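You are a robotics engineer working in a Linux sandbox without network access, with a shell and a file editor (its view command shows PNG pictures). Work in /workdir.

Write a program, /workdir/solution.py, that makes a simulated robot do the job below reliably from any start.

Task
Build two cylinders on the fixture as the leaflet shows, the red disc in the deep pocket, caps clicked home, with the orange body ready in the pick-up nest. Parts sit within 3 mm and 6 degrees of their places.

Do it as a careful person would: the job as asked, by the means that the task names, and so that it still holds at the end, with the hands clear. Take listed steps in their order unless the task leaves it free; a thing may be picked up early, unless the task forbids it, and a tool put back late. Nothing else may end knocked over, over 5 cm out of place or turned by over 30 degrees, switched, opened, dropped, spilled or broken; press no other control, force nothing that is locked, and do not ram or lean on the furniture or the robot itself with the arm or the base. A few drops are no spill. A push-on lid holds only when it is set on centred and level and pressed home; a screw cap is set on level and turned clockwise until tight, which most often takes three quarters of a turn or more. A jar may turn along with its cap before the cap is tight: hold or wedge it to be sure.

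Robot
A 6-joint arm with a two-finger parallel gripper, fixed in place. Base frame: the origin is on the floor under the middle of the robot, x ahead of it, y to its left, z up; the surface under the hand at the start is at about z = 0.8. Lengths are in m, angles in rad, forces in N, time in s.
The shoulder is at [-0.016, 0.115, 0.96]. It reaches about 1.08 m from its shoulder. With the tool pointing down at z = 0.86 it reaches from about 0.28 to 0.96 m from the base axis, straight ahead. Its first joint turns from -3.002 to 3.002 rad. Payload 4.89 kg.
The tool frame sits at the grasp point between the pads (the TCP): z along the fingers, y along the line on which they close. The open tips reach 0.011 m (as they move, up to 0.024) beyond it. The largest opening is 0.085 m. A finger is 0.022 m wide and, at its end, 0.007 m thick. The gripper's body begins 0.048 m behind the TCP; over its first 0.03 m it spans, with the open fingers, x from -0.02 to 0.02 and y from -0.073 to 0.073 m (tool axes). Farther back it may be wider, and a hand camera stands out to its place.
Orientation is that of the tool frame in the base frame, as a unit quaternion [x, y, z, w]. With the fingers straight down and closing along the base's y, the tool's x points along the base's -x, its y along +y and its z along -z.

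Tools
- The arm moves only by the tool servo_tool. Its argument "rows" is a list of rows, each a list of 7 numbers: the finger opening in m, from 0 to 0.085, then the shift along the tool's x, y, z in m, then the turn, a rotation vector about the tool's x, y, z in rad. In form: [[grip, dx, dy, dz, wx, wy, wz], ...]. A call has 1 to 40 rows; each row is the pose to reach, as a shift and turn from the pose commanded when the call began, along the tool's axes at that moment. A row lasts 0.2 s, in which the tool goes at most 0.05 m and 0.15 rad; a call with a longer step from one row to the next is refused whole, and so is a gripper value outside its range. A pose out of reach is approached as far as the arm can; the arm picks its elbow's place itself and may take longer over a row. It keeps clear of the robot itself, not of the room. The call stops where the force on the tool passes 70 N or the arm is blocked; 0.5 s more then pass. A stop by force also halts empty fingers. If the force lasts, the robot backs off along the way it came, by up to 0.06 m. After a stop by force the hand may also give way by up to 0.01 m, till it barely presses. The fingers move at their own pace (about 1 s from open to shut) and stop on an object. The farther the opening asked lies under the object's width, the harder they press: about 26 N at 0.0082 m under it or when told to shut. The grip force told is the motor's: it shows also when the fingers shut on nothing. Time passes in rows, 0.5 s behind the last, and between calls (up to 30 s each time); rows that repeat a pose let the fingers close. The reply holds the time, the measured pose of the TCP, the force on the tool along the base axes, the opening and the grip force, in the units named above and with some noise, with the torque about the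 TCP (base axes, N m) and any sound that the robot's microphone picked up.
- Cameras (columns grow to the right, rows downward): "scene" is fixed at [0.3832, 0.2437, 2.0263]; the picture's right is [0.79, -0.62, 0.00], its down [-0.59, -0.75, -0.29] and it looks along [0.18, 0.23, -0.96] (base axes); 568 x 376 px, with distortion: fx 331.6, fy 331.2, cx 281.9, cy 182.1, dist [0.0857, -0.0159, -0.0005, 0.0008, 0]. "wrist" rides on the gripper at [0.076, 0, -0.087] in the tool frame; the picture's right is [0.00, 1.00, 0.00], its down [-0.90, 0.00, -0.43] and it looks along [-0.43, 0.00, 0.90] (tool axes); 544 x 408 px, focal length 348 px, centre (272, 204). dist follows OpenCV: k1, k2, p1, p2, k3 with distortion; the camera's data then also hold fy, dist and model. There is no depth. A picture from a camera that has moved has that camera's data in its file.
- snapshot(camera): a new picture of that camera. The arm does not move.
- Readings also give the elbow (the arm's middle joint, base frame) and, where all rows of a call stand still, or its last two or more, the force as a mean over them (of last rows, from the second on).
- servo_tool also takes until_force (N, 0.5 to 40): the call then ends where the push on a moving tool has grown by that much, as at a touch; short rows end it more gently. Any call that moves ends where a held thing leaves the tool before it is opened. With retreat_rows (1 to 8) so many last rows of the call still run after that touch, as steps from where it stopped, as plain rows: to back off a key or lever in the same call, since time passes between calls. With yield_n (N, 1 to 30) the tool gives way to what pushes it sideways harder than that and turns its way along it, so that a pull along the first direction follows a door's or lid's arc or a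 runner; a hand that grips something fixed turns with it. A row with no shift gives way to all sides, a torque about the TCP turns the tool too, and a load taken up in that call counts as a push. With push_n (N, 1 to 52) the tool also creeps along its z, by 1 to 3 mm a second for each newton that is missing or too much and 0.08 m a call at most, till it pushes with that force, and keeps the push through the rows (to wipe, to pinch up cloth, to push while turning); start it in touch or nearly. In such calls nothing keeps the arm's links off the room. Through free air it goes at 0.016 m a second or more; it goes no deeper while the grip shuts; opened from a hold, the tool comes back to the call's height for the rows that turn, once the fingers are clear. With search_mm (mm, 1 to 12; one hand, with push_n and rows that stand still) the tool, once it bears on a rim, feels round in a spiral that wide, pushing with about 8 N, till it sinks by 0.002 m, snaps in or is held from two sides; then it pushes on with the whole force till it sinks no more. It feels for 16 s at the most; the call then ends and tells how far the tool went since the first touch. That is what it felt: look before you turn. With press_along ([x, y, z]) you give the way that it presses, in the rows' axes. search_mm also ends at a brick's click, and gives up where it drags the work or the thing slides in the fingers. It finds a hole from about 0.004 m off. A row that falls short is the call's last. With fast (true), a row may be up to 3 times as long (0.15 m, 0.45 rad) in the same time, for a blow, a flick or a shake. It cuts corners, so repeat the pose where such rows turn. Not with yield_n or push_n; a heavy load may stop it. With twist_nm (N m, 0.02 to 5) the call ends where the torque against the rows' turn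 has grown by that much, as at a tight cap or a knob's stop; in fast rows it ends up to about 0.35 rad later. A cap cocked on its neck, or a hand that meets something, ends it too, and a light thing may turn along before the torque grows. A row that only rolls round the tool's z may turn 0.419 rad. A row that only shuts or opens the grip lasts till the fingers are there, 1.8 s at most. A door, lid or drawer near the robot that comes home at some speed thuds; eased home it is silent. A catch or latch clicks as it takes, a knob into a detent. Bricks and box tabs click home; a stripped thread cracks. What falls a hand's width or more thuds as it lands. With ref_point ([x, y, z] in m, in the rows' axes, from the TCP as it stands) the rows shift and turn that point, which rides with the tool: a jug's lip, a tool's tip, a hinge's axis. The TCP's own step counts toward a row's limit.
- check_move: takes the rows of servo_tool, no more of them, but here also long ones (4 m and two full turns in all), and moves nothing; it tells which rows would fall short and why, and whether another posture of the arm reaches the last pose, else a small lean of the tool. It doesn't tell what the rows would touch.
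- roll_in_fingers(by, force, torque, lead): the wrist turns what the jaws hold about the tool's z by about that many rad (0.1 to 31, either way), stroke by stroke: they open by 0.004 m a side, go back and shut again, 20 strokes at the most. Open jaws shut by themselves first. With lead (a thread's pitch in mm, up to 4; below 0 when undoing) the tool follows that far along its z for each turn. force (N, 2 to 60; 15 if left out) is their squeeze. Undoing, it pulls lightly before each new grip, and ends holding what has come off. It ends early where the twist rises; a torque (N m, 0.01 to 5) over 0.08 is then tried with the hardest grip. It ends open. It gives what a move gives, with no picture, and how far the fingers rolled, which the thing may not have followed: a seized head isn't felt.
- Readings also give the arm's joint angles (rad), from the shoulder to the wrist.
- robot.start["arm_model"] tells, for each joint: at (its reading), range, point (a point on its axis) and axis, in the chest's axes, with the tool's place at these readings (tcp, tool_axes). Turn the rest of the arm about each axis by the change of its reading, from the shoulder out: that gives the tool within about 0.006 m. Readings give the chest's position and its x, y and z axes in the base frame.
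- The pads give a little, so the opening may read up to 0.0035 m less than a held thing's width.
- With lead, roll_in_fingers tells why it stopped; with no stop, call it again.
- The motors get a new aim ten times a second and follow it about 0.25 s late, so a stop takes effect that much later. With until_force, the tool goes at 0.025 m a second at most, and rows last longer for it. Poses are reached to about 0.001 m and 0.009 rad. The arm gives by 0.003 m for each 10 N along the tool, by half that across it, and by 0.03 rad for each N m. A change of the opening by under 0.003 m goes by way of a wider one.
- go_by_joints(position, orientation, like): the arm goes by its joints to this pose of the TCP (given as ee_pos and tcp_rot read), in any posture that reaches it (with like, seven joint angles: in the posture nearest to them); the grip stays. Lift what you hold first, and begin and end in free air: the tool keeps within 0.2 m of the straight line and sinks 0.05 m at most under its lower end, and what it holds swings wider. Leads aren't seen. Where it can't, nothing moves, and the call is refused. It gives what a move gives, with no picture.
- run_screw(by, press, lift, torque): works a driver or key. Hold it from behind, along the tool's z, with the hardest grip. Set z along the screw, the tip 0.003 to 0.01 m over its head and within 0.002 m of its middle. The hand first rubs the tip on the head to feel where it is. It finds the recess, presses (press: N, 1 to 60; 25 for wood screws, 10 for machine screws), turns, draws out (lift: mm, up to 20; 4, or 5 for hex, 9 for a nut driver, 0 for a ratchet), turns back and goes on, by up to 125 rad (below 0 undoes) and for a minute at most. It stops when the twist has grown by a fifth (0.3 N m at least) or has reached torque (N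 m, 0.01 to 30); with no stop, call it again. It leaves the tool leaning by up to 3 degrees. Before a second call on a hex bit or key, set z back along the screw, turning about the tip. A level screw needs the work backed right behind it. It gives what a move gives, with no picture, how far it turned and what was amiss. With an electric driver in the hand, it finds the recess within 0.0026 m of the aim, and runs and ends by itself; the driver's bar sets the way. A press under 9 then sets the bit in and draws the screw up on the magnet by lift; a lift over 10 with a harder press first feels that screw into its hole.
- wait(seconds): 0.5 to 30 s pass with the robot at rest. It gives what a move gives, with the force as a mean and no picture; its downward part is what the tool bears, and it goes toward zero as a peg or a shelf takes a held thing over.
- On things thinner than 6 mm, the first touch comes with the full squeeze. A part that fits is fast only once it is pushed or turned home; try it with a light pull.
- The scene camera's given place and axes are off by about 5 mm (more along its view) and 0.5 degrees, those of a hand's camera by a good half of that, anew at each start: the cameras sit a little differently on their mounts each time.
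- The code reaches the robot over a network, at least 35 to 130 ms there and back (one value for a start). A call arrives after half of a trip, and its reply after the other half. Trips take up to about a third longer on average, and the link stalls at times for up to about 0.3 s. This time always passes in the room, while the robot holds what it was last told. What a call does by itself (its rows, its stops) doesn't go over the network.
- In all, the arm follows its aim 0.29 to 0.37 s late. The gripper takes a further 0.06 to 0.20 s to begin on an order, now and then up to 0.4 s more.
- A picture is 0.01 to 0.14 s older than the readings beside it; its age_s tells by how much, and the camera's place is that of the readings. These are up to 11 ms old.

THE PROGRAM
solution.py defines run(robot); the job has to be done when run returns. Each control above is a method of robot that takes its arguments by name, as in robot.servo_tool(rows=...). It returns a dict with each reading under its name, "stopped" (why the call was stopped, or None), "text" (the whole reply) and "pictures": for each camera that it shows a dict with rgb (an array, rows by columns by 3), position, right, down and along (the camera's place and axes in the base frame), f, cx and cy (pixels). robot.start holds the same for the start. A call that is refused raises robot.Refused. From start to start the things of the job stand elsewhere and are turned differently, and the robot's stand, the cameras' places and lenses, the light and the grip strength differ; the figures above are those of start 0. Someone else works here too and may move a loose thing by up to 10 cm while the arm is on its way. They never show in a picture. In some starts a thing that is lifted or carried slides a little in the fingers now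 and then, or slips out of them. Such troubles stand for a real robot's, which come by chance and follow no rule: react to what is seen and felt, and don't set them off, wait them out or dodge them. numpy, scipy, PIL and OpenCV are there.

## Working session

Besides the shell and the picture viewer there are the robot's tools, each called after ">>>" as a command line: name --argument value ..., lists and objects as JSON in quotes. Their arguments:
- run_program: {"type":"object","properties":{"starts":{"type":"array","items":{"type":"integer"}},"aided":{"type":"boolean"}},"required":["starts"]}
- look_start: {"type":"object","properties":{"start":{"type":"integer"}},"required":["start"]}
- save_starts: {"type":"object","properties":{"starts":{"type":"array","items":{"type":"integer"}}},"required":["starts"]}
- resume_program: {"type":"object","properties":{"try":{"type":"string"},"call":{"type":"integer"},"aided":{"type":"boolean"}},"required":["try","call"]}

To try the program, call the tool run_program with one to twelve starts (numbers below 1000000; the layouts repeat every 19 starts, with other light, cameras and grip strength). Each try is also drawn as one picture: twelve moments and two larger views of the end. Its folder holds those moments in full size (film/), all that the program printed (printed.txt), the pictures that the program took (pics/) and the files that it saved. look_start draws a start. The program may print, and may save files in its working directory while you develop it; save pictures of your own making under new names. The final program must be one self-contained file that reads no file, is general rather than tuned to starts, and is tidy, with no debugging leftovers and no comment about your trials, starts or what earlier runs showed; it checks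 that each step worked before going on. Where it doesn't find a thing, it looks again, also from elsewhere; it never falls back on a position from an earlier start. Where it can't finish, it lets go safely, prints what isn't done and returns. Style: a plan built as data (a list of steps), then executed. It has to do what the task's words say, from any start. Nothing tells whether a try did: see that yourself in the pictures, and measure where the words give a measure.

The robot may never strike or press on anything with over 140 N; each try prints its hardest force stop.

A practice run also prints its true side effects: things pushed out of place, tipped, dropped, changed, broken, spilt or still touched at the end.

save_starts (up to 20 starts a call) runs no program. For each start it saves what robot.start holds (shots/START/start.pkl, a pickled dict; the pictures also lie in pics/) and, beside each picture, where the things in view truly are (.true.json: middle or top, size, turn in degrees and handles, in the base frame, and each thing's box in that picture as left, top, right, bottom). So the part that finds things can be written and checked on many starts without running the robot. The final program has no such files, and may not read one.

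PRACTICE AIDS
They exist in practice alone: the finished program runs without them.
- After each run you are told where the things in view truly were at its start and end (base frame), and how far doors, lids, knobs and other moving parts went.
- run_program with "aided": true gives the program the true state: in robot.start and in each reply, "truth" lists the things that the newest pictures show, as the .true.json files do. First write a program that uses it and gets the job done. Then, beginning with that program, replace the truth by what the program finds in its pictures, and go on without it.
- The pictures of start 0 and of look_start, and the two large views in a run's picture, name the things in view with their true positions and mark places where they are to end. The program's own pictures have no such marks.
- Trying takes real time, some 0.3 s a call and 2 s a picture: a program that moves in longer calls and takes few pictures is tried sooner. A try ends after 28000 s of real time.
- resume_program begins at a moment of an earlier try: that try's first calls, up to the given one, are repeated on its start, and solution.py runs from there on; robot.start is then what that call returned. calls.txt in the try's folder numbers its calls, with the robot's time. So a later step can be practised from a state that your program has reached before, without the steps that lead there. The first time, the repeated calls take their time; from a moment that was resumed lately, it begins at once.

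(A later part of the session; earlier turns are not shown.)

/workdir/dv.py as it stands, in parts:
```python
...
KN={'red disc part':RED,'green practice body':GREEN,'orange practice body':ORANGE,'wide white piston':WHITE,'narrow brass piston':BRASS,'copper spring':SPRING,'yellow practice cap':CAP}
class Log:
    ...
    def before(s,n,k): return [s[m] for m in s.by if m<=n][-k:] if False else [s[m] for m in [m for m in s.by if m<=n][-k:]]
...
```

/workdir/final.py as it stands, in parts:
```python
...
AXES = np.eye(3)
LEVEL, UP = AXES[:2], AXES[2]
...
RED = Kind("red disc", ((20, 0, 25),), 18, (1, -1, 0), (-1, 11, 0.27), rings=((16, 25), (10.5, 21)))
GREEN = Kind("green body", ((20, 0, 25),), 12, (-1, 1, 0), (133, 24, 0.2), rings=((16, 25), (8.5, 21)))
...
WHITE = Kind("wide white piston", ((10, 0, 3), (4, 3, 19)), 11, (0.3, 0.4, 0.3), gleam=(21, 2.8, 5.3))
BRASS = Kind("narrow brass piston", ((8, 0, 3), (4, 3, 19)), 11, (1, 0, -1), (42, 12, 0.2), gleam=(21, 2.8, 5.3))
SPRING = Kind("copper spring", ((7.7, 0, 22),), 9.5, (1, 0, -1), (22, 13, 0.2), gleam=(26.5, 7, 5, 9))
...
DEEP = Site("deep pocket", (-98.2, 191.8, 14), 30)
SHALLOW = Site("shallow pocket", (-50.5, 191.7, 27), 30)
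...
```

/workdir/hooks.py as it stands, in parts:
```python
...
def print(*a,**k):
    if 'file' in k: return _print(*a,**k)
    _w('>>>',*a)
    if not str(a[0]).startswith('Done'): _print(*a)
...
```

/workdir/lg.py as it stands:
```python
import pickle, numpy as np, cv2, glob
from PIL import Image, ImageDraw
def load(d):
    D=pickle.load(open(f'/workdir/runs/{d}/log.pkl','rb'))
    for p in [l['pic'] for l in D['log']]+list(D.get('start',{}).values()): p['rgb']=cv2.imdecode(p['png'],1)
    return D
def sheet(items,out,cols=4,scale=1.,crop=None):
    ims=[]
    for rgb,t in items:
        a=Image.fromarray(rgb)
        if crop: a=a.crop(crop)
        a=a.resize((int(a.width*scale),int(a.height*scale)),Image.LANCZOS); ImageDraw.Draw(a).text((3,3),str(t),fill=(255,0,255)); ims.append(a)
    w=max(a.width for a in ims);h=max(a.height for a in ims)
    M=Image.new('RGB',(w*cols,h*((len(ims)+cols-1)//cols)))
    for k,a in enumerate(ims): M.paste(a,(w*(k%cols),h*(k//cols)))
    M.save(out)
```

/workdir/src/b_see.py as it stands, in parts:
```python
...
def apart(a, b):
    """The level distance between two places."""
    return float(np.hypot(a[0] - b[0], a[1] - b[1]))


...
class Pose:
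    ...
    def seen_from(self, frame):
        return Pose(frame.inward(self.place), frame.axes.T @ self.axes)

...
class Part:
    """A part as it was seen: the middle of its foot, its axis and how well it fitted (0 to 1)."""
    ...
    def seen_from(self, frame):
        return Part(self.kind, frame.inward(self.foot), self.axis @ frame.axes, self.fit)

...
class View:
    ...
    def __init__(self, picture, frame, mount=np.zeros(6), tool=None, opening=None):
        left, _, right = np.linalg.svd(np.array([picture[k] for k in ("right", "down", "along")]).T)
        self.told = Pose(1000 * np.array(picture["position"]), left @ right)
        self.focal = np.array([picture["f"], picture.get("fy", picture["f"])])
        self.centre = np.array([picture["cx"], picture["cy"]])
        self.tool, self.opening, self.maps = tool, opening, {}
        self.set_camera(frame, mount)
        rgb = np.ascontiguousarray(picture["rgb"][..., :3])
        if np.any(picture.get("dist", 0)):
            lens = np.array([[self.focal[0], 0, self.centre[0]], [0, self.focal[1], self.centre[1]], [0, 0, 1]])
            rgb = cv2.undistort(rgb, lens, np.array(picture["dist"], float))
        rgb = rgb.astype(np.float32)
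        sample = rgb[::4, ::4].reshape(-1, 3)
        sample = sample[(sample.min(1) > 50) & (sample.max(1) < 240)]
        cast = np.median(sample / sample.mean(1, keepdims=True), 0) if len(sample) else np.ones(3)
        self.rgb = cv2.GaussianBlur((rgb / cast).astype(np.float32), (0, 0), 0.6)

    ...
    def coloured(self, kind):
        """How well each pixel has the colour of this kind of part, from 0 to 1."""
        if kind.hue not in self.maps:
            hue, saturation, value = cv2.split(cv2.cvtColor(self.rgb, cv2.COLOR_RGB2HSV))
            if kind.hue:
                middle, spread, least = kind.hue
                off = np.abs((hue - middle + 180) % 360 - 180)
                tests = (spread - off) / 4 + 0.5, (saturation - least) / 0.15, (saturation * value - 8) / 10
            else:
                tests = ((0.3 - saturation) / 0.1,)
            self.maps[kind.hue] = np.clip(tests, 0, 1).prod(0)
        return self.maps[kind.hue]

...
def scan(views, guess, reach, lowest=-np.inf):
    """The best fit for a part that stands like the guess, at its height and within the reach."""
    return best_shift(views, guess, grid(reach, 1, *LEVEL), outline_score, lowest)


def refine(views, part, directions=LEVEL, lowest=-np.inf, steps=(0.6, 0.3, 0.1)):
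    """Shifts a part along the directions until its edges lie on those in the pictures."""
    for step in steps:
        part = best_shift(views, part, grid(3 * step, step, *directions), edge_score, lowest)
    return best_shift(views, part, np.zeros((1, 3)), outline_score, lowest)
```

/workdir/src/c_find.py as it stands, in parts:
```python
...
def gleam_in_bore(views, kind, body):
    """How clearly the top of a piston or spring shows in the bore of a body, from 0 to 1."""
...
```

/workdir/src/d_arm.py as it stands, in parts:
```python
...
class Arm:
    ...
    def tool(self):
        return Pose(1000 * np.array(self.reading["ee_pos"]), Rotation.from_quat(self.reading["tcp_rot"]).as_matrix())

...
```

View /workdir/tmp/a.png

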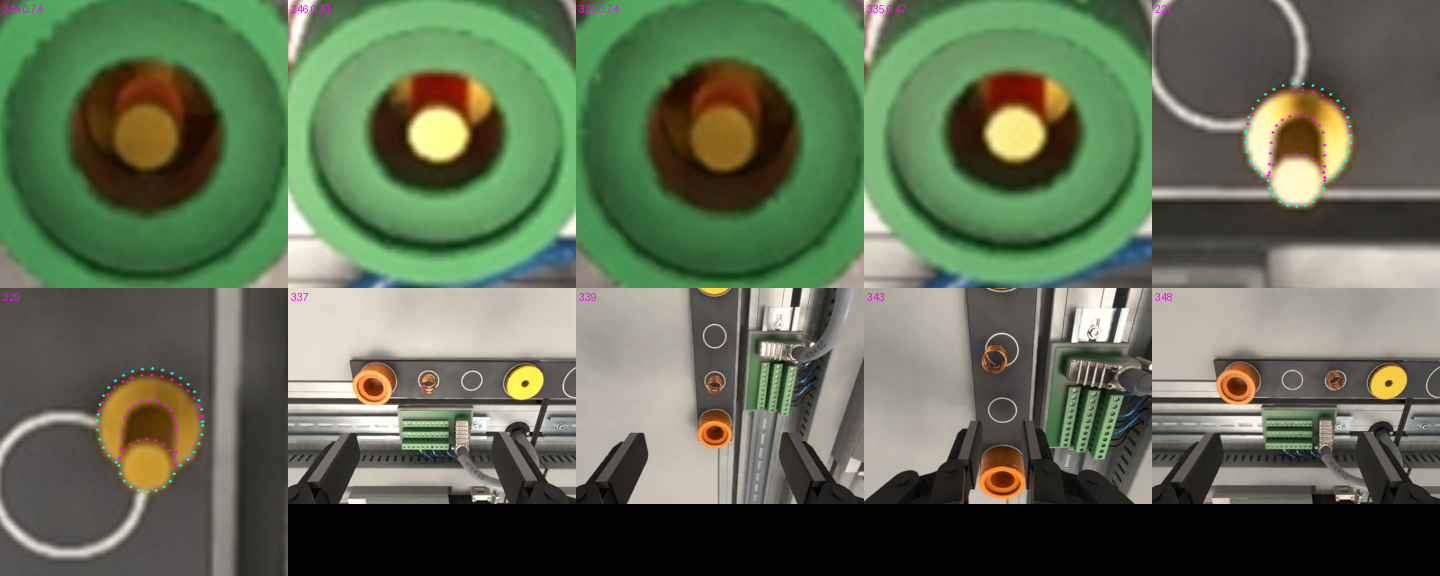

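```bash
cd /workdir; python - <<'E'
s=open('src/b_see.py').read()
s=s.replace('''                middle, spread, least = kind.hue
                off = np.abs((hue - middle + 180) % 360 - 180)
                tests = (spread - off) / 4 + 0.5, (saturation - least) / 0.15, (saturation * value - 8) / 10
''','''                middle, spread, least = kind.hue
                off = np.abs((hue - middle - 5 * self.glare + 180) % 360 - 180) - 8 * self.glare
                tests = (spread - off) / 4 + 0.5, (saturation - least * (1 - self.glare / 2)) / 0.15, (saturation * value - 8) / 10
''')
s=s.replace('''        sample = rgb[::4, ::4].reshape(-1, 3)
        sample = sample[(sample.min(1) > 50) & (sample.max(1) < 240)]
        cast = np.median(sample / sample.mean(1, keepdims=True), 0) if len(sample) else np.ones(3)
''','''        self.glare = np.clip((rgb.max(2) - 235) / 15, 0, 1)
        lit = rgb[(rgb.min(2) > 50) & (self.glare == 0)][::16]
        cast = np.median(lit / lit.mean(1, keepdims=True), 0) if len(lit) else np.ones(3)
''')
open('src/b_see.py','w').write(s)
E
cat > t13.py <<'E'
from dv import *
import re,collections
E=collections.defaultdict(list)
for d in sys.argv[1:]:
    L=Log(d); T=open(f'runs/{d}/trace.txt').read().split('\n')
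    for i,l in enumerate(T):
        m=re.match(r'(\d+)\s+locate -> <(.{6}) (\[.*?\]) ax  fit',l)
        if m and 'examine' not in T[i-1]:
            K=[k for k in KN.values() if k.name[:6]==m[2]][0]; f=np.array(eval(m[3])); V=L.before(int(m[1]),2); lo=30 if f[2]>20 else -np.inf
            a=scan(V,Part(K,f),3,lo); p3=refine(V,a,AXES,lo); p2=refine(V,a,LEVEL,lo); c=min([c for v in V for k,c,t in v.truth if k is K],key=lambda c:apart(c,f))
            E[K.name].append([*(p3.foot-c)[:2],p3.foot[2]-f[2],*(p2.foot-c)[:2],p3.fit])
        m=re.match(r'(\d+)\s+gleam',l)
        if m:
            V=L.before(int(m[1]),2); red=V[0].tool.seen_from(L.frame).place[0]<-30; b=Part(RED,np.array(DEEP.floor)) if red else Part(GREEN,np.array(SHALLOW.floor))
            print('red' if red else 'green',[round(gleam_in_bore(V,k,b),2) for k in (WHITE if red else BRASS,SPRING)],end='; ')
    s=''.join('|' if 'bring/go' in l else ('x' if 'stopped' in l else 'o') if 'enter/lower' in l else '' for l in T); print('\n',d,s)
for k,e in E.items(): e=np.array(e); print(k.ljust(22),len(e),e.mean(0),e.std(0),e[:,-1].min().round(2))
E
python t13.py 013_start0 013_start5 013_start14
```

```text
red [0.73, 0.04]; red [0.84, 0.51]; green [0.69, 0.14]; green [0.72, 0.15]; green [0.86, 0.51]; 
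 013_start0 |ox|ox|oo|oo|oo|ox|oo|oo|ox|ox
red [0.72, 0.01]; red [0.86, 0.55]; green [0.77, 0.11]; green [0.87, 0.57]; 
 013_start5 |ox|ox|oo|oo|oo|oo|ox|oo|oo|ox|oo
red [0.67, 0.03]; red [0.9, 0.49]; green [0.7, 0.04]; green [0.88, 0.54]; 
 013_start14 |ox|ox|oo|oo|oo|ox|oo|oxxxo|oo|oxxxxxxxxxxxxxxxx|oo|oxxx
red disc               3 [-0.12 -0.09  0.03 -0.12 -0.06  0.96] [0.5  0.38 0.31 0.43 0.46 0.01] 0.95
wide white piston      3 [-0.01 -0.23  1.5   0.32 -0.33  0.79] [0.69 0.13 0.42 0.53 0.36 0.01] 0.78
copper spring          6 [ 0.1  -0.39 -0.38  0.02 -0.47  0.98] [0.4  0.39 0.39 0.34 0.44 0.01] 0.96
yellow cap             6 [-0.18 -0.   -0.12 -0.16 -0.02  0.96] [0.11 0.28 0.26 0.08 0.3  0.04] 0.88
green body             3 [ 0.06 -0.4   0.17  0.06 -0.4   0.97] [0.2  0.22 0.48 0.15 0.26 0.02] 0.94
narrow brass piston    3 [ 0.04 -0.01  0.77  0.24  0.12  0.91] [0.07 0.2  0.33 0.19 0.23 0.1 ] 0.76
orange body            3 [ 0.03 -0.1  -0.3  -0.04 -0.17  0.95] [0.4  0.42 0.08 0.41 0.41 0.04] 0.9
```

```bash
cd /workdir && ls && cat mk.sh && wc -l src/*.py && cat src/a_data.py
```

```text
__pycache__
ba.py
collect.py
dev.py
dv.py
exp.py
explib.py
final.py
hooks.py
lg.py
mk.sh
mont.py
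pics
runs
shots
solution.py
src
start0
sv.py
t1.py
t10.py
t11.py
t12.py
t13.py
t2.py
t3.py
t4.py
t5.py
t6.py
t7.py
t8.py
t9.py
tmp
tr.sh
#!/bin/bash
# mk.sh [dev [extra.py]]
cd /workdir; cat src/*.py > final.py
if [ "$1" = dev ]; then cat final.py hooks.py $2 > solution.py; else cp final.py solution.py; fi
python -m py_compile solution.py && wc -l final.py
  142 src/a_data.py
  314 src/b_see.py
  183 src/c_find.py
  127 src/d_arm.py
  105 src/e_grasp.py
  401 src/f_job.py
 1272 total
"""Builds two practice cylinders on the fixture and puts the orange body in the pick-up nest.

Lengths are in mm and angles in degrees. Unless said otherwise, places are given in the station's
frame: x along the parts rail from the green body to the orange one, y from the rail toward the
fixture, z up from the table. That frame is found anew from the pictures at every start.
"""

from dataclasses import dataclass, field, replace
from functools import cached_property
from itertools import combinations, product

import cv2
import numpy as np
from scipy.optimize import least_squares
from scipy.spatial.transform import Rotation

AXES = np.eye(3)
LEVEL, UP = AXES[:2], AXES[2]


# ---------------------------------------------------------------- the parts and the station

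@dataclass(frozen=True)
class Kind:
    """A sort of part: its shape from the foot up, its colour and where it is held."""

    name: str
    stack: tuple        # its cylinders, as radius, bottom and top; the last one is gripped
    pinch: float        # height of the fingertips above its foot
    tint: tuple         # weights of red, green and blue that make it stand out
    hue: tuple = ()     # middle, half width and least saturation; empty for white
    rings: tuple = ()   # further circles seen from above, as radius and height
    gleam: tuple = ()   # in a bore: the height of its top, a bright radius there and the dark ones beside it

    @property
    def height(self):
        return self.stack[-1][2]

    @property
    def width(self):
        return 2 * self.stack[-1][0]

    @property
    def radius(self):
        return max(cylinder[0] for cylinder in self.stack)


RED = Kind("red disc", ((20, 0, 25),), 18, (1, -1, 0), (-1, 11, 0.27), rings=((16, 25), (10.5, 21)))
GREEN = Kind("green body", ((20, 0, 25),), 12, (-1, 1, 0), (133, 24, 0.2), rings=((16, 25), (8.5, 21)))
ORANGE = Kind("orange body", ((20, 0, 25),), 13, (1, 0, -1), (24, 11, 0.3), rings=((16, 25), (10.5, 21)))
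WHITE = Kind("wide white piston", ((10, 0, 3), (4, 3, 19)), 11, (0.3, 0.4, 0.3), gleam=(21, 2.8, 5.3))
BRASS = Kind("narrow brass piston", ((8, 0, 3), (4, 3, 19)), 11, (1, 0, -1), (42, 12, 0.2), gleam=(21, 2.8, 5.3))
SPRING = Kind("copper spring", ((7.7, 0, 22),), 9.5, (1, 0, -1), (22, 13, 0.2), gleam=(26.5, 7, 5, 9))
CAP = Kind("yellow cap", ((15.7, 0, 4), (20, 4, 9)), 4.5, (0, 1, -1), (49, 11, 0.27), rings=((4.1, 9),))
RECESS = 4


@dataclass(frozen=True)
class Site:
    """A place for a body: the middle of its floor, the height of its rim and the hand's yaw there."""

    name: str
    floor: tuple
    rim: float
    yaw: float = 0


DEEP = Site("deep pocket", (-98.2, 191.8, 14), 30)
SHALLOW = Site("shallow pocket", (-50.5, 191.7, 27), 30)
NEST = Site("pick-up nest", (-222.2, 208.7, 30), 38.3, -45)


@dataclass(frozen=True)
class Step:
    action: str
    kind: Kind
    home: tuple     # where the station's layout has the part, which is where the looking begins
    site: Site

    def __str__(self):
        return f"{self.kind.name} to the {self.site.name}"


PLAN = [
    Step("seat", RED, SHALLOW.floor, DEEP),
    Step("insert", WHITE, (-93, 0, 7), DEEP),
    Step("insert", SPRING, (-143, 0, 7), DEEP),
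    Step("close", CAP, (-35, 0, 7), DEEP),
    Step("seat", GREEN, (-201, 0, 7), SHALLOW),
    Step("insert", BRASS, (93, 0, 7), SHALLOW),
    Step("insert", SPRING, (143, 0, 7), SHALLOW),
    Step("close", CAP, (35, 0, 7), SHALLOW),
    Step("seat", ORANGE, (201, 0, 7), NEST),
]
LANDMARKS = [step for step in PLAN if step.action != "insert"]

# Edges seen from above: lines, circles (x, y, radius) and their height.
FIXTURE_OUTLINE = ([[(-129, 166.3), (-8.2, 166.3), (-8.2, 217.6), (-129, 217.6), (-129, 166.3)]], [(-98.2, 191.9, 23.3)], 30)
NEST_OUTLINE = ([[(-237, 186.7), (-215, 170.4), (-183.4, 213.3), (-205, 229.3)],
                 [(-243, 197), (-231, 188.1), (-209, 187.4), (-198.4, 202.6), (-204.9, 223.4), (-217, 232.3)]], [], 38.3)

# What the hand has to keep clear of: x from, x to, y from, y to, top.
HARDWARE = {
    "parts rail": (-235, 235, -23, 23, 7),
    "left mounting rail": (-450, -14, 47, 82, 7.5),
    "right mounting rail": (62, 450, 47, 82, 7.5),
    "valve plate": (-193, -112, 31, 78, 16),
    "valves": (-180, -130, 34, 72, 30),
    "valve lead": (-135, -104, 72, 100, 22),
    "left terminals": (-310, -215, 36, 110, 32),
    "left plug and cable": (-400, -275, 45, 92, 82),
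    "right terminals": (85, 182, 35, 110, 32),
    "right plug": (92, 115, 45, 92, 55),
    "cable gland": (5, 37, 58, 90, 8),
    "cable": (13, 115, 66, 88, 82),
    "duct": (-450, 450, 110, 143, 35),
    "hoses": (-185, -130, 68, 160, 72),
    "hoses by the fixture": (-152, -132, 143, 225, 15),
    "fixture": (-129, -8, 166, 218, 30),
    "pin": (-18, -8, 172, 183, 38),
    "nest": (-255, -183, 170, 245, 38),
    "slide": (-330, -255, 215, 320, 90),
    "upper slide": (-450, -330, 270, 450, 220),
    "sensor": (-110, -25, 250, 295, 62),
    "ejector": (45, 110, 158, 220, 50),
    "magazine": (100, 220, 158, 270, 130),
    "spring tube": (120, 156, 182, 218, 330),
    "left trays": (-700, -470, -60, 300, 50),
    "right trays": (440, 700, -60, 300, 50),
}
GATE = (-75, -45)           # the stretch of x where the duct is crossed, between the hoses and the cable
BARE_TABLE = (-60, -115)    # where a part is stood up again
TRAVEL_HEIGHT = 125

# Poses of the hand for pictures: place, yaw and pitch.
OVERVIEW = ((0, 20, 260), 90)
SURVEY = [
    OVERVIEW, ((170, -40, 240), 90), ((60, 0, 190), 0), ((0, -20, 130), 0), ((-70, 0, 125), 0, 25), ((-170, -40, 240), 90),
    ((-60, 0, 190), 180), ((70, 0, 125), 180, 25), ((-45, -10, 125), 180), ((0, 50, 125), 90), ((-55, 120, 140), 90),
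    ((-80, 90, 140), 180), ((-70, 185, 140), 90), ((-205, 185, 140), 90), ((-205, 185, 140), 0), ((-60, 175, 140), 0),
    ((-30, 90, 140), 0), ((-55, 70, 140), -70),
]
```

```bash
cd /workdir && cat src/b_see.py src/c_find.py
```

```text
# ---------------------------------------------------------------- geometry

def turn(axis, degrees):
    """The rotation matrix for a turn about an axis."""
    return Rotation.from_rotvec(np.radians(degrees) * unit(axis)).as_matrix()


def unit(vectors):
    vectors = np.asarray(vectors, float)
    return vectors / np.maximum(np.linalg.norm(vectors, axis=-1, keepdims=True), 1e-9)


def across(axis):
    """Two unit vectors at right angles to the axis and to each other."""
    first = unit(np.cross(axis, UP if abs(axis[2]) < 0.9 else (1, 0, 0)))
    return first, np.cross(axis, first)


def apart(a, b):
    """The level distance between two places."""
    return float(np.hypot(a[0] - b[0], a[1] - b[1]))


def grid(reach, step, *directions):
    """All shifts up to the reach, in such steps, along the given directions."""
    ticks = np.arange(-round(reach / step), round(reach / step) + 1) * step
    return np.array(list(product(ticks, repeat=len(directions)))) @ np.array(directions, float)


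def fingertip(opening):
    """How far the fingertips reach beyond the TCP at this opening."""
    return np.sqrt(54.6 ** 2 - (opening / 2 - 7) ** 2) - 30.5


@dataclass(frozen=True)
class Pose:
    place: np.ndarray
    axes: np.ndarray

    def outward(self, points):
        """Points given in this pose's own axes, in the frame that the pose is given in."""
        return np.asarray(points, float) @ self.axes.T + self.place

    def inward(self, points):
        return (np.asarray(points, float) - self.place) @ self.axes

    def seen_from(self, frame):
        return Pose(frame.inward(self.place), frame.axes.T @ self.axes)

    def carrying(self, pose):
        return Pose(self.outward(pose.place), self.axes @ pose.axes)

    def shifted(self, shift):
        return Pose(self.place + shift, self.axes)


def hand(place, yaw, pitch=0):
    """A pose of the tool. At yaw 0 the fingers close along y; a pitch above 0 lifts the hand camera."""
    return Pose(np.array(place, float), turn(UP, yaw) @ np.diag([-1, 1, -1]) @ turn((0, 1, 0), pitch))


def hand_angles(pose):
    """The yaw, within the wrist's range, and the pitch of a pose of the tool."""
    yaw = np.degrees(np.arctan2(-pose.axes[0, 1], pose.axes[1, 1]))
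    return (yaw + 120) % 360 - 120, np.degrees(np.arctan2(pose.axes[2, 0], -pose.axes[2, 2]))


@dataclass(frozen=True)
class Part:
    """A part as it was seen: the middle of its foot, its axis and how well it fitted (0 to 1)."""

    kind: Kind
    foot: np.ndarray
    axis: np.ndarray = field(default_factory=UP.copy)
    fit: float = 0.0

    def at(self, height):
        return self.foot + height * self.axis

    @property
    def middle(self):
        return self.at(self.kind.height / 2)

    @property
    def tilt(self):
        return float(np.degrees(np.arccos(np.clip(self.axis[2], -1, 1))))

    @cached_property
    def rims(self):
        """Points on the rims of its cylinders."""
        return np.concatenate([circle(self.at(height), radius, self.axis, 3)[0]
                               for radius, *ends in self.kind.stack for height in ends])

    def turned(self, axis):
        """The part turned about its middle to this axis."""
        return Part(self.kind, self.middle - self.kind.height / 2 * unit(axis), unit(axis), self.fit)

    def seen_from(self, frame):
        return Part(self.kind, frame.inward(self.foot), self.axis @ frame.axes, self.fit)

    def carried_by(self, frame):
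        return Part(self.kind, frame.outward(self.foot), frame.axes @ self.axis, self.fit)


# ---------------------------------------------------------------- seeing

class View:
    """A picture, freed of distortion and colour cast, with the pose of its camera."""

    def __init__(self, picture, frame, mount=np.zeros(6), tool=None, opening=None):
        left, _, right = np.linalg.svd(np.array([picture[k] for k in ("right", "down", "along")]).T)
        self.told = Pose(1000 * np.array(picture["position"]), left @ right)
        self.focal = np.array([picture["f"], picture.get("fy", picture["f"])])
        self.centre = np.array([picture["cx"], picture["cy"]])
        self.tool, self.opening, self.maps = tool, opening, {}
        self.set_camera(frame, mount)
        rgb = np.ascontiguousarray(picture["rgb"][..., :3])
        if np.any(picture.get("dist", 0)):
            lens = np.array([[self.focal[0], 0, self.centre[0]], [0, self.focal[1], self.centre[1]], [0, 0, 1]])
            rgb = cv2.undistort(rgb, lens, np.array(picture["dist"], float))
        rgb = rgb.astype(np.float32)
        self.glare = np.clip((rgb.max(2) - 235) / 15, 0, 1)
        lit = rgb[(rgb.min(2) > 50) & (self.glare == 0)][::16]
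        cast = np.median(lit / lit.mean(1, keepdims=True), 0) if len(lit) else np.ones(3)
        self.rgb = cv2.GaussianBlur((rgb / cast).astype(np.float32), (0, 0), 0.6)

    def set_camera(self, frame, mount):
        """Places the camera in a frame, corrected by a shift and a turn along its own axes."""
        self.frame = frame
        self.camera = self.told.carrying(Pose(mount[:3], Rotation.from_rotvec(mount[3:]).as_matrix())).seen_from(frame)

    def pixels(self, points):
        local = self.camera.inward(points)
        return local[..., :2] / np.maximum(local[..., 2:], 1) * self.focal + self.centre

    def ray(self, pixel):
        return unit(self.camera.axes @ np.append((pixel - self.centre) / self.focal, 1))

    def on_level(self, pixel, z):
        ray = self.ray(pixel)
        return self.camera.place + ray * (z - self.camera.place[2]) / min(ray[2], -1e-3)

    @cached_property
    def free(self):
        """1 where the picture isn't covered by the fingers."""
        free = np.ones(self.rgb.shape[:2], np.uint8)
        if self.tool is not None:
            half, tip = self.opening / 2, fingertip(self.opening)
            finger = [(12, half - 0.5, tip + 1), (12, half + 9.5, tip + 1), (12, half - 0.5, tip - 38),
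                      (15, half + 24, tip - 38), (21, half + 2, tip - 62), (21, half + 70, tip - 62)]
            for side in (1, -1):
                corners = [(front * x, side * y, z) for x, y, z in finger for front in (1, -1)]
                hull = cv2.convexHull(self.pixels(self.frame.inward(self.tool.outward(corners))).astype(np.int32))
                cv2.fillConvexPoly(free, hull, 0)
        return cv2.erode(free, np.ones((5, 5)), borderValue=0).astype(np.float32)

    def shows(self, part, share=0.8):
        """Whether at least that share of a part's outline is in the picture and clear of the fingers."""
        if self.camera.inward(part.middle)[2] < 40:
            return False
        points = part_edges(self, part)[0]
        return sample(self.free, self.pixels(points[None])).mean() >= share

    def tinted(self, tint):
        if tint not in self.maps:
            self.maps[tint] = self.rgb @ np.array(tint, np.float32)
        return self.maps[tint]

    def coloured(self, kind):
        """How well each pixel has the colour of this kind of part, from 0 to 1."""
        if kind.hue not in self.maps:
            hue, saturation, value = cv2.split(cv2.cvtColor(self.rgb, cv2.COLOR_RGB2HSV))
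            if kind.hue:
                middle, spread, least = kind.hue
                off = np.abs((hue - middle - 5 * self.glare + 180) % 360 - 180) - 8 * self.glare
                tests = (spread - off) / 4 + 0.5, (saturation - least * (1 - self.glare / 2)) / 0.15, (saturation * value - 8) / 10
            else:
                tests = ((0.3 - saturation) / 0.1,)
            self.maps[kind.hue] = np.clip(tests, 0, 1).prod(0)
        return self.maps[kind.hue]

    def blobs(self, kind, z):
        """Patches of the kind's colour, as places at the height z, with their diameters."""
        mask = cv2.morphologyEx((self.coloured(kind) > 0.5).astype(np.uint8), cv2.MORPH_CLOSE, np.ones((3, 3)))
        _, _, stats, middles = cv2.connectedComponentsWithStats(mask)
        found = []
        for area, middle in zip(stats[1:, 4], middles[1:]):
            if area >= 6:
                place = self.on_level(middle, z)
                found.append((place, 2 * np.sqrt(area / np.pi) * self.camera.inward(place)[2] / self.focal[0]))
        return found

    def steps(self, image, points, normals, reach):
        """The image's fall across edges through these points, and where that could be seen."""
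        pixels, shift = self.pixels(points), reach * normals
        return sample(image, pixels - shift) - sample(image, pixels + shift), sample(self.free, pixels)

    def normals(self, points, tangents):
        along = unit(self.pixels(points + 0.1 * tangents) - self.pixels(points))
        return np.stack([along[:, 1], -along[:, 0]], 1)


def sample(image, pixels):
    return cv2.remap(image, pixels.astype(np.float32), None, cv2.INTER_LINEAR, borderMode=cv2.BORDER_REPLICATE)


def circle(middle, radius, axis=UP, spacing=1.5):
    """Points round a circle, with the outward direction at each."""
    angles = np.linspace(0, 2 * np.pi, max(20, int(2 * np.pi * radius / spacing)), endpoint=False)
    first, second = across(axis)
    outward = np.outer(np.cos(angles), first) + np.outer(np.sin(angles), second)
    return middle + radius * outward, outward


def meets_cylinder(eye, points, part, cylinder, beyond):
    """Whether the sight lines to the points pass through a cylinder of the part, before or beyond them."""
    radius, bottom, top = cylinder
    depths = np.arange(0.7, 45, 0.7) * (1 if beyond else -1)
    local = points[:, None] + unit(points - eye)[:, None] * depths[:, None] - part.foot
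    height = local @ part.axis
    inside = (height > bottom) & (height < top) & ((local ** 2).sum(2) - height ** 2 < radius ** 2)
    return inside.any(1)


def part_edges(view, part, lowest=-np.inf):
    """The edges of a part seen in a view: points, outward normals in the picture, and which are outline."""
    eye, axis, stack = view.camera.place, part.axis, part.kind.stack
    rise = (eye - part.foot) @ axis
    aside = eye - part.at(rise)
    pieces = []
    for cylinder in stack:
        radius, bottom, top = cylinder
        own = []
        for height, face_seen in ((top, rise > top), (bottom, rise < bottom)):
            points, outward = circle(part.at(height), radius, axis)
            wall_seen = outward @ aside > radius
            seen = wall_seen | face_seen
            own.append((points[seen], np.cross(axis, outward[seen]), outward[seen], (wall_seen != face_seen)[seen]))
        distance = np.linalg.norm(aside)
        if distance > radius:
            spacing = 1.5 * np.linalg.norm(eye - part.foot) / distance
            heights = np.arange(bottom + spacing / 2, top, spacing)
            for side in (1, -1):
                outward = turn(axis, side * np.degrees(np.arccos(radius / distance))) @ unit(aside)
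                ones = np.ones((len(heights), 1))
                own.append((part.foot + np.outer(heights, axis) + radius * outward, ones * axis, ones * outward, ones[:, 0] > 0))
        points, tangents, outward, outline = (np.concatenate(column) for column in zip(*own))
        seen = np.ones(len(points), bool)
        for other in stack:
            if other is not cylinder:
                seen &= ~meets_cylinder(eye, points, part, other, False)
                outline &= ~meets_cylinder(eye, points, part, other, True)
        pieces.append((points[seen], tangents[seen], outward[seen], outline[seen]))
    if rise > part.kind.height:
        for radius, height in part.kind.rings:
            points, outward = circle(part.at(height), radius, axis)
            pieces.append((points, np.cross(axis, outward), outward, np.zeros(len(points), bool)))
    points, tangents, outward, outline = (np.concatenate(column) for column in zip(*pieces))
    normals = view.normals(points, tangents)
    normals *= np.sign(((view.pixels(points + outward) - view.pixels(points)) * normals).sum(1, keepdims=True))
    keep = points[:, 2] > lowest
    return points[keep], normals[keep], outline[keep]


def seen_mean(values, seen):
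    """The mean over the edge points in sight; it fades where under half of them are."""
    return (values * seen).sum(-1) / np.maximum(seen.sum(-1), 0.5 * max(seen.shape[-1], 1))


def outline_score(view, kind, points, normals, outline):
    """How well the outline parts the kind's colour from its surroundings, for each set of points."""
    if not kind.hue:
        return edge_score(view, kind, points, normals, outline, 1.3)
    fall, seen = view.steps(view.coloured(kind), points[:, outline], normals[outline], 2.2)
    return seen_mean(fall, seen)


def line_score(view, tint, points, normals, reach, weights=1):
    """How much more the tint changes across the edges than along them, for each set of points."""
    fall, seen = view.steps(view.tinted(tint), points, normals, reach)
    along = view.steps(view.tinted(tint), points, normals[:, ::-1] * (1, -1), reach)[0]
    value = np.where(fall < 0, weights, 1) * (np.abs(fall) - np.abs(along))
    return seen_mean(value / (np.abs(value) + 8), seen)


def edge_score(view, kind, points, normals, outline, reach=0.8):
    """How sharply the kind's tint changes across its edges, for each set of points."""
    if not kind.hue:
        return line_score(view, kind.tint, points, normals, reach, np.where(outline, 0.6, 1))
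    fall, seen = view.steps(view.tinted(kind.tint), points, normals, reach)
    value = np.where(outline, fall, 0.7 * np.abs(fall))
    return seen_mean(value / np.sqrt(np.abs(value) + 10), seen)


def best_shift(views, part, shifts, score, lowest=-np.inf):
    total = 0
    for view in views:
        points, normals, outline = part_edges(view, part, lowest)
        total = total + score(view, part.kind, points + shifts[:, None], normals, outline)
    best = int(np.argmax(total))
    return replace(part, foot=part.foot + shifts[best], fit=float(total[best]) / len(views))


def scan(views, guess, reach, lowest=-np.inf):
    """The best fit for a part that stands like the guess, at its height and within the reach."""
    return best_shift(views, guess, grid(reach, 1, *LEVEL), outline_score, lowest)


def refine(views, part, directions=LEVEL, lowest=-np.inf, steps=(0.6, 0.3, 0.1)):
    """Shifts a part along the directions until its edges lie on those in the pictures."""
    for step in steps:
        part = best_shift(views, part, grid(3 * step, step, *directions), edge_score, lowest)
    return best_shift(views, part, np.zeros((1, 3)), outline_score, lowest)


# ---------------------------------------------------------------- finding the station

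def rigid_fit(nominal, seen, z):
    """The level frame at the height z that lays the nominal places best on the seen ones."""
    nominal, seen = (np.array(points)[:, :2] @ (1, 1j) for points in (nominal, seen))
    spin = np.vdot(nominal - nominal.mean(), seen - seen.mean())
    origin = seen.mean() - spin / abs(spin) * nominal.mean()
    return Pose(np.array([origin.real, origin.imag, z]), turn(UP, np.degrees(np.angle(spin))))


def match_station(view, tolerance, least):
    """The station's frame, from the pattern of at least so many coloured parts in a view, or None."""
    pairs = [(index, place) for index, step in enumerate(LANDMARKS)
             for place, size in view.blobs(step.kind, step.home[2] + step.kind.height / 2) if 18 < size < 70]
    homes = np.array([step.home for step in LANDMARKS], float)
    best, best_merit = None, least - 1
    for (i, a), (j, b) in combinations(pairs, 2):
        if i == j or abs(apart(a, b) - apart(homes[i], homes[j])) > tolerance:
            continue
        expected = rigid_fit(homes[[i, j]], [a, b], 0).outward(homes)
        nearest = {index: place for index, place in sorted(pairs, key=lambda pair: -apart(pair[1], expected[pair[0]]))
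                   if apart(place, expected[index]) < tolerance}
        merit = sum(1 - 0.3 * apart(place, expected[index]) / tolerance for index, place in nearest.items())
        if merit > best_merit:
            best, best_merit = rigid_fit(homes[list(nearest)], list(nearest.values()), 0), merit
    return view.frame.carrying(best) if best else None


def calibrate(views, parts):
    """How the hand camera sits on its mount, from views of the same upright parts from many sides.

    Returns the mount, the parts at their measured places, and the typical miss in pixels.
    """
    frame, mount = views[0].frame, np.zeros(6)
    tops = np.array([part.at(part.kind.height) for part in parts])
    spread = np.array([4, 4, 4, 0.01, 0.01, 0.01])
    for reach in (15, 3, 0):
        sightings = []
        for view, (index, part) in product(views, enumerate(parts)):
            guess = Part(part.kind, tops[index] - part.kind.height * UP)
            if view.shows(guess):
                found = refine([view], scan([view], guess, reach) if reach else guess)
                if found.fit > 0.55:
                    sightings.append((view, index, view.pixels(found.at(part.kind.height))))

        def misses(values):
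            for view in views:
                view.set_camera(frame, values[:6] * spread)
            places = values[6:].reshape(-1, 3)
            heights = places[:, 2] - [part.at(part.kind.height)[2] for part in parts]
            return np.concatenate([np.ravel([view.pixels(places[index]) - pixel for view, index, pixel in sightings]),
                                   0.2 * values[:6], heights - heights.mean(), 0.01 * (places - tops).ravel()])

        solution = least_squares(misses, np.append(mount / spread, tops), loss="soft_l1", f_scale=0.4)
        miss = np.median(np.abs(misses(solution.x)[:2 * len(sightings)])) if len(sightings) > 12 else np.inf
        mount, tops = solution.x[:6] * spread, solution.x[6:].reshape(-1, 3)
    return mount, [Part(part.kind, top - part.kind.height * UP) for part, top in zip(parts, tops)], miss


def outline_of(lines, circles, z):
    """Points along level lines and circles, with their tangents."""
    points, tangents = [], []
    for line in lines:
        for a, b in zip(line, line[1:]):
            points.append(np.linspace((*a, z), (*b, z), int(apart(a, b) / 1.5) + 2)[1:-1])
            tangents.append(np.tile(unit((b[0] - a[0], b[1] - a[1], 0)), (len(points[-1]), 1)))
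    for x, y, radius in circles:
        ring, outward = circle(np.array([x, y, z]), radius, spacing=1)
        points.append(ring)
        tangents.append(np.cross(UP, outward))
    return np.concatenate(points), np.concatenate(tangents)


def fit_outline(views, outline, reach):
    """The shift that lays an outline on the edges in the pictures, and how well it fits there."""
    points, tangents = outline_of(*outline)
    shift = np.zeros(3)
    for shifts, width in ((grid(reach, 0.8, *LEVEL), 1.5), (grid(1.5, 0.5, *AXES), 1), (grid(0.4, 0.1, *AXES), 1)):
        total = 0
        for view in views:
            normals = view.normals(points, tangents)
            total = total + line_score(view, WHITE.tint, points + shift + shifts[:, None], normals, width)
        shift = shift + shifts[np.argmax(total)]
    return shift, float(total.max()) / len(views)


# ---------------------------------------------------------------- finding a part that isn't where it was

def newly_seen(view, earlier, kind):
    """Where a picture has the kind's colour and differs from an earlier one that was taken from there."""
    size = view.rgb.shape[1::-1]
    corners = np.array(list(product((0.2, 0.8), repeat=2))) * size
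    before = earlier.pixels([view.on_level(corner, 15) for corner in corners])
    warp = cv2.getPerspectiveTransform(before.astype(np.float32), corners.astype(np.float32))
    old = cv2.warpPerspective(earlier.rgb, warp, size, borderMode=cv2.BORDER_REPLICATE)
    old *= np.median((view.rgb + 1) / (old + 1), axis=(0, 1))
    near = np.ones((3, 3))
    change = np.maximum(view.rgb - cv2.dilate(old, near), cv2.erode(old, near) - view.rgb).max(2)
    return np.clip((change - 5) / 10, 0, 1) * view.coloured(kind)


def likely_places(views, maps, kind, places):
    """Those of the places that the maps of the views agree on best, with the best one first."""
    total, count = 0, 0
    for view, weights in zip(views, maps):
        blur = 0.45 * kind.radius * view.focal[0] / view.camera.place[2]
        pixels = view.pixels(places)
        seen = sample(view.free, pixels)
        total = total + seen * np.sqrt(sample(cv2.GaussianBlur(weights * view.free, (0, 0), blur), pixels).clip(0))
        count = count + seen
    merit, places, found = (total / (count + 0.7)).ravel(), places.reshape(-1, 3), []
    while len(found) < 4 and merit.max() > 0.2:
        found.append(places[np.argmax(merit)])
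        merit[np.linalg.norm(places - found[-1], axis=1) < 2.5 * kind.radius + 10] = 0
    return found


def block(low, high, step):
    """Places that fill a box, as rows of a table."""
    places = np.stack(np.meshgrid(*(np.arange(a, b + step, step) for a, b in zip(low, high))), -1)
    return places.reshape(len(places), -1, 3).astype(float)


def pose_score(view, kind, points, normals, outline):
    return outline_score(view, kind, points, normals, outline) if kind.hue else edge_score(view, kind, points, normals, outline, 1.1)


def face_score(views, part):
    """How clearly the edges inside the outline are seen, which tell a part's top from its underside."""
    total = 0
    for view in views:
        points, normals, outline = part_edges(view, part)
        inner = points[None, ~outline]
        strength = max(line_score(view, part.kind.tint, inner + shift, normals[~outline], 1)[0] for shift in grid(0.5, 0.5, *LEVEL))
        total += (strength - 0.2) * inner.shape[1]
    return total


def fit_any_pose(views, kind, middle):
    """The best fit for a part that may stand, lie or lean in any way near this place."""
    upright = Part(kind, middle - kind.height / 2 * UP)
    one_way = kind.stack[0][0] > kind.stack[-1][0]
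    axes = [turn(UP, heading) @ turn((0, 1, 0), tilt) @ UP
            for tilt, step in ((0, 360), (25, 45), (50, 30), (75, 20), (90, 15), (108, 15), (135, 30), (180, 360))
            for heading in range(0, 360, step) if one_way or tilt < 90 or (tilt == 90 and heading < 180)]
    shifts = grid(6, 1.5, *AXES)
    fits = sorted((best_shift(views, upright.turned(axis), shifts, pose_score) for axis in axes), key=lambda part: -part.fit)
    best = max((polish(views, part, pose_score) for part in fits[:4]), key=lambda part: part.fit)
    ways = [polish(views, best.turned(side * best.axis), edge_score) for side in ((1, -1) if kind.rings else (1,))]
    best = max(ways, key=lambda part: face_score(views, part))
    if not (one_way or kind.rings) and best.tilt > 90:
        best = best.turned(-best.axis)
    return best_shift(views, best, np.zeros((1, 3)), outline_score)


def polish(views, part, score, angles=(12, 6, 3, 1.5)):
    """Turns and shifts a part in ever smaller steps for as long as its fit improves."""
    for angle in angles:
        shifts = grid(angle / 4, angle / 8, *AXES)
        part = best_shift(views, part, shifts, score)
        for _ in range(4):
            tries = [best_shift(views, part.turned(turn(pivot, side * angle) @ part.axis), shifts, score)
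                     for pivot in across(part.axis) for side in (1, -1)]
            best = max(tries, key=lambda other: other.fit)
            if best.fit <= part.fit:
                break
            part = best
    return part


def gleam_in_bore(views, kind, body):
    """How clearly the top of a piston or spring shows in the bore of a body, from 0 to 1."""
    height, bright, *dark = kind.gleam
    _, outward = circle(np.zeros(3), 7)
    middles = body.at(height) + np.concatenate([grid(3, 0.5, *LEVEL) + rise * UP for rise in range(-2, 5)])
    total = 0
    for view in views:
        lustre = view.coloured(kind) * view.tinted(kind.tint).clip(0)
        light, *beside = (sample(lustre, view.pixels(middles[:, None] + radius * outward)) for radius in (bright, *dark))
        total = total + ((light - np.mean(beside, 0)) / (light + 15)).mean(1)
    return float(total.max()) / len(views)
```

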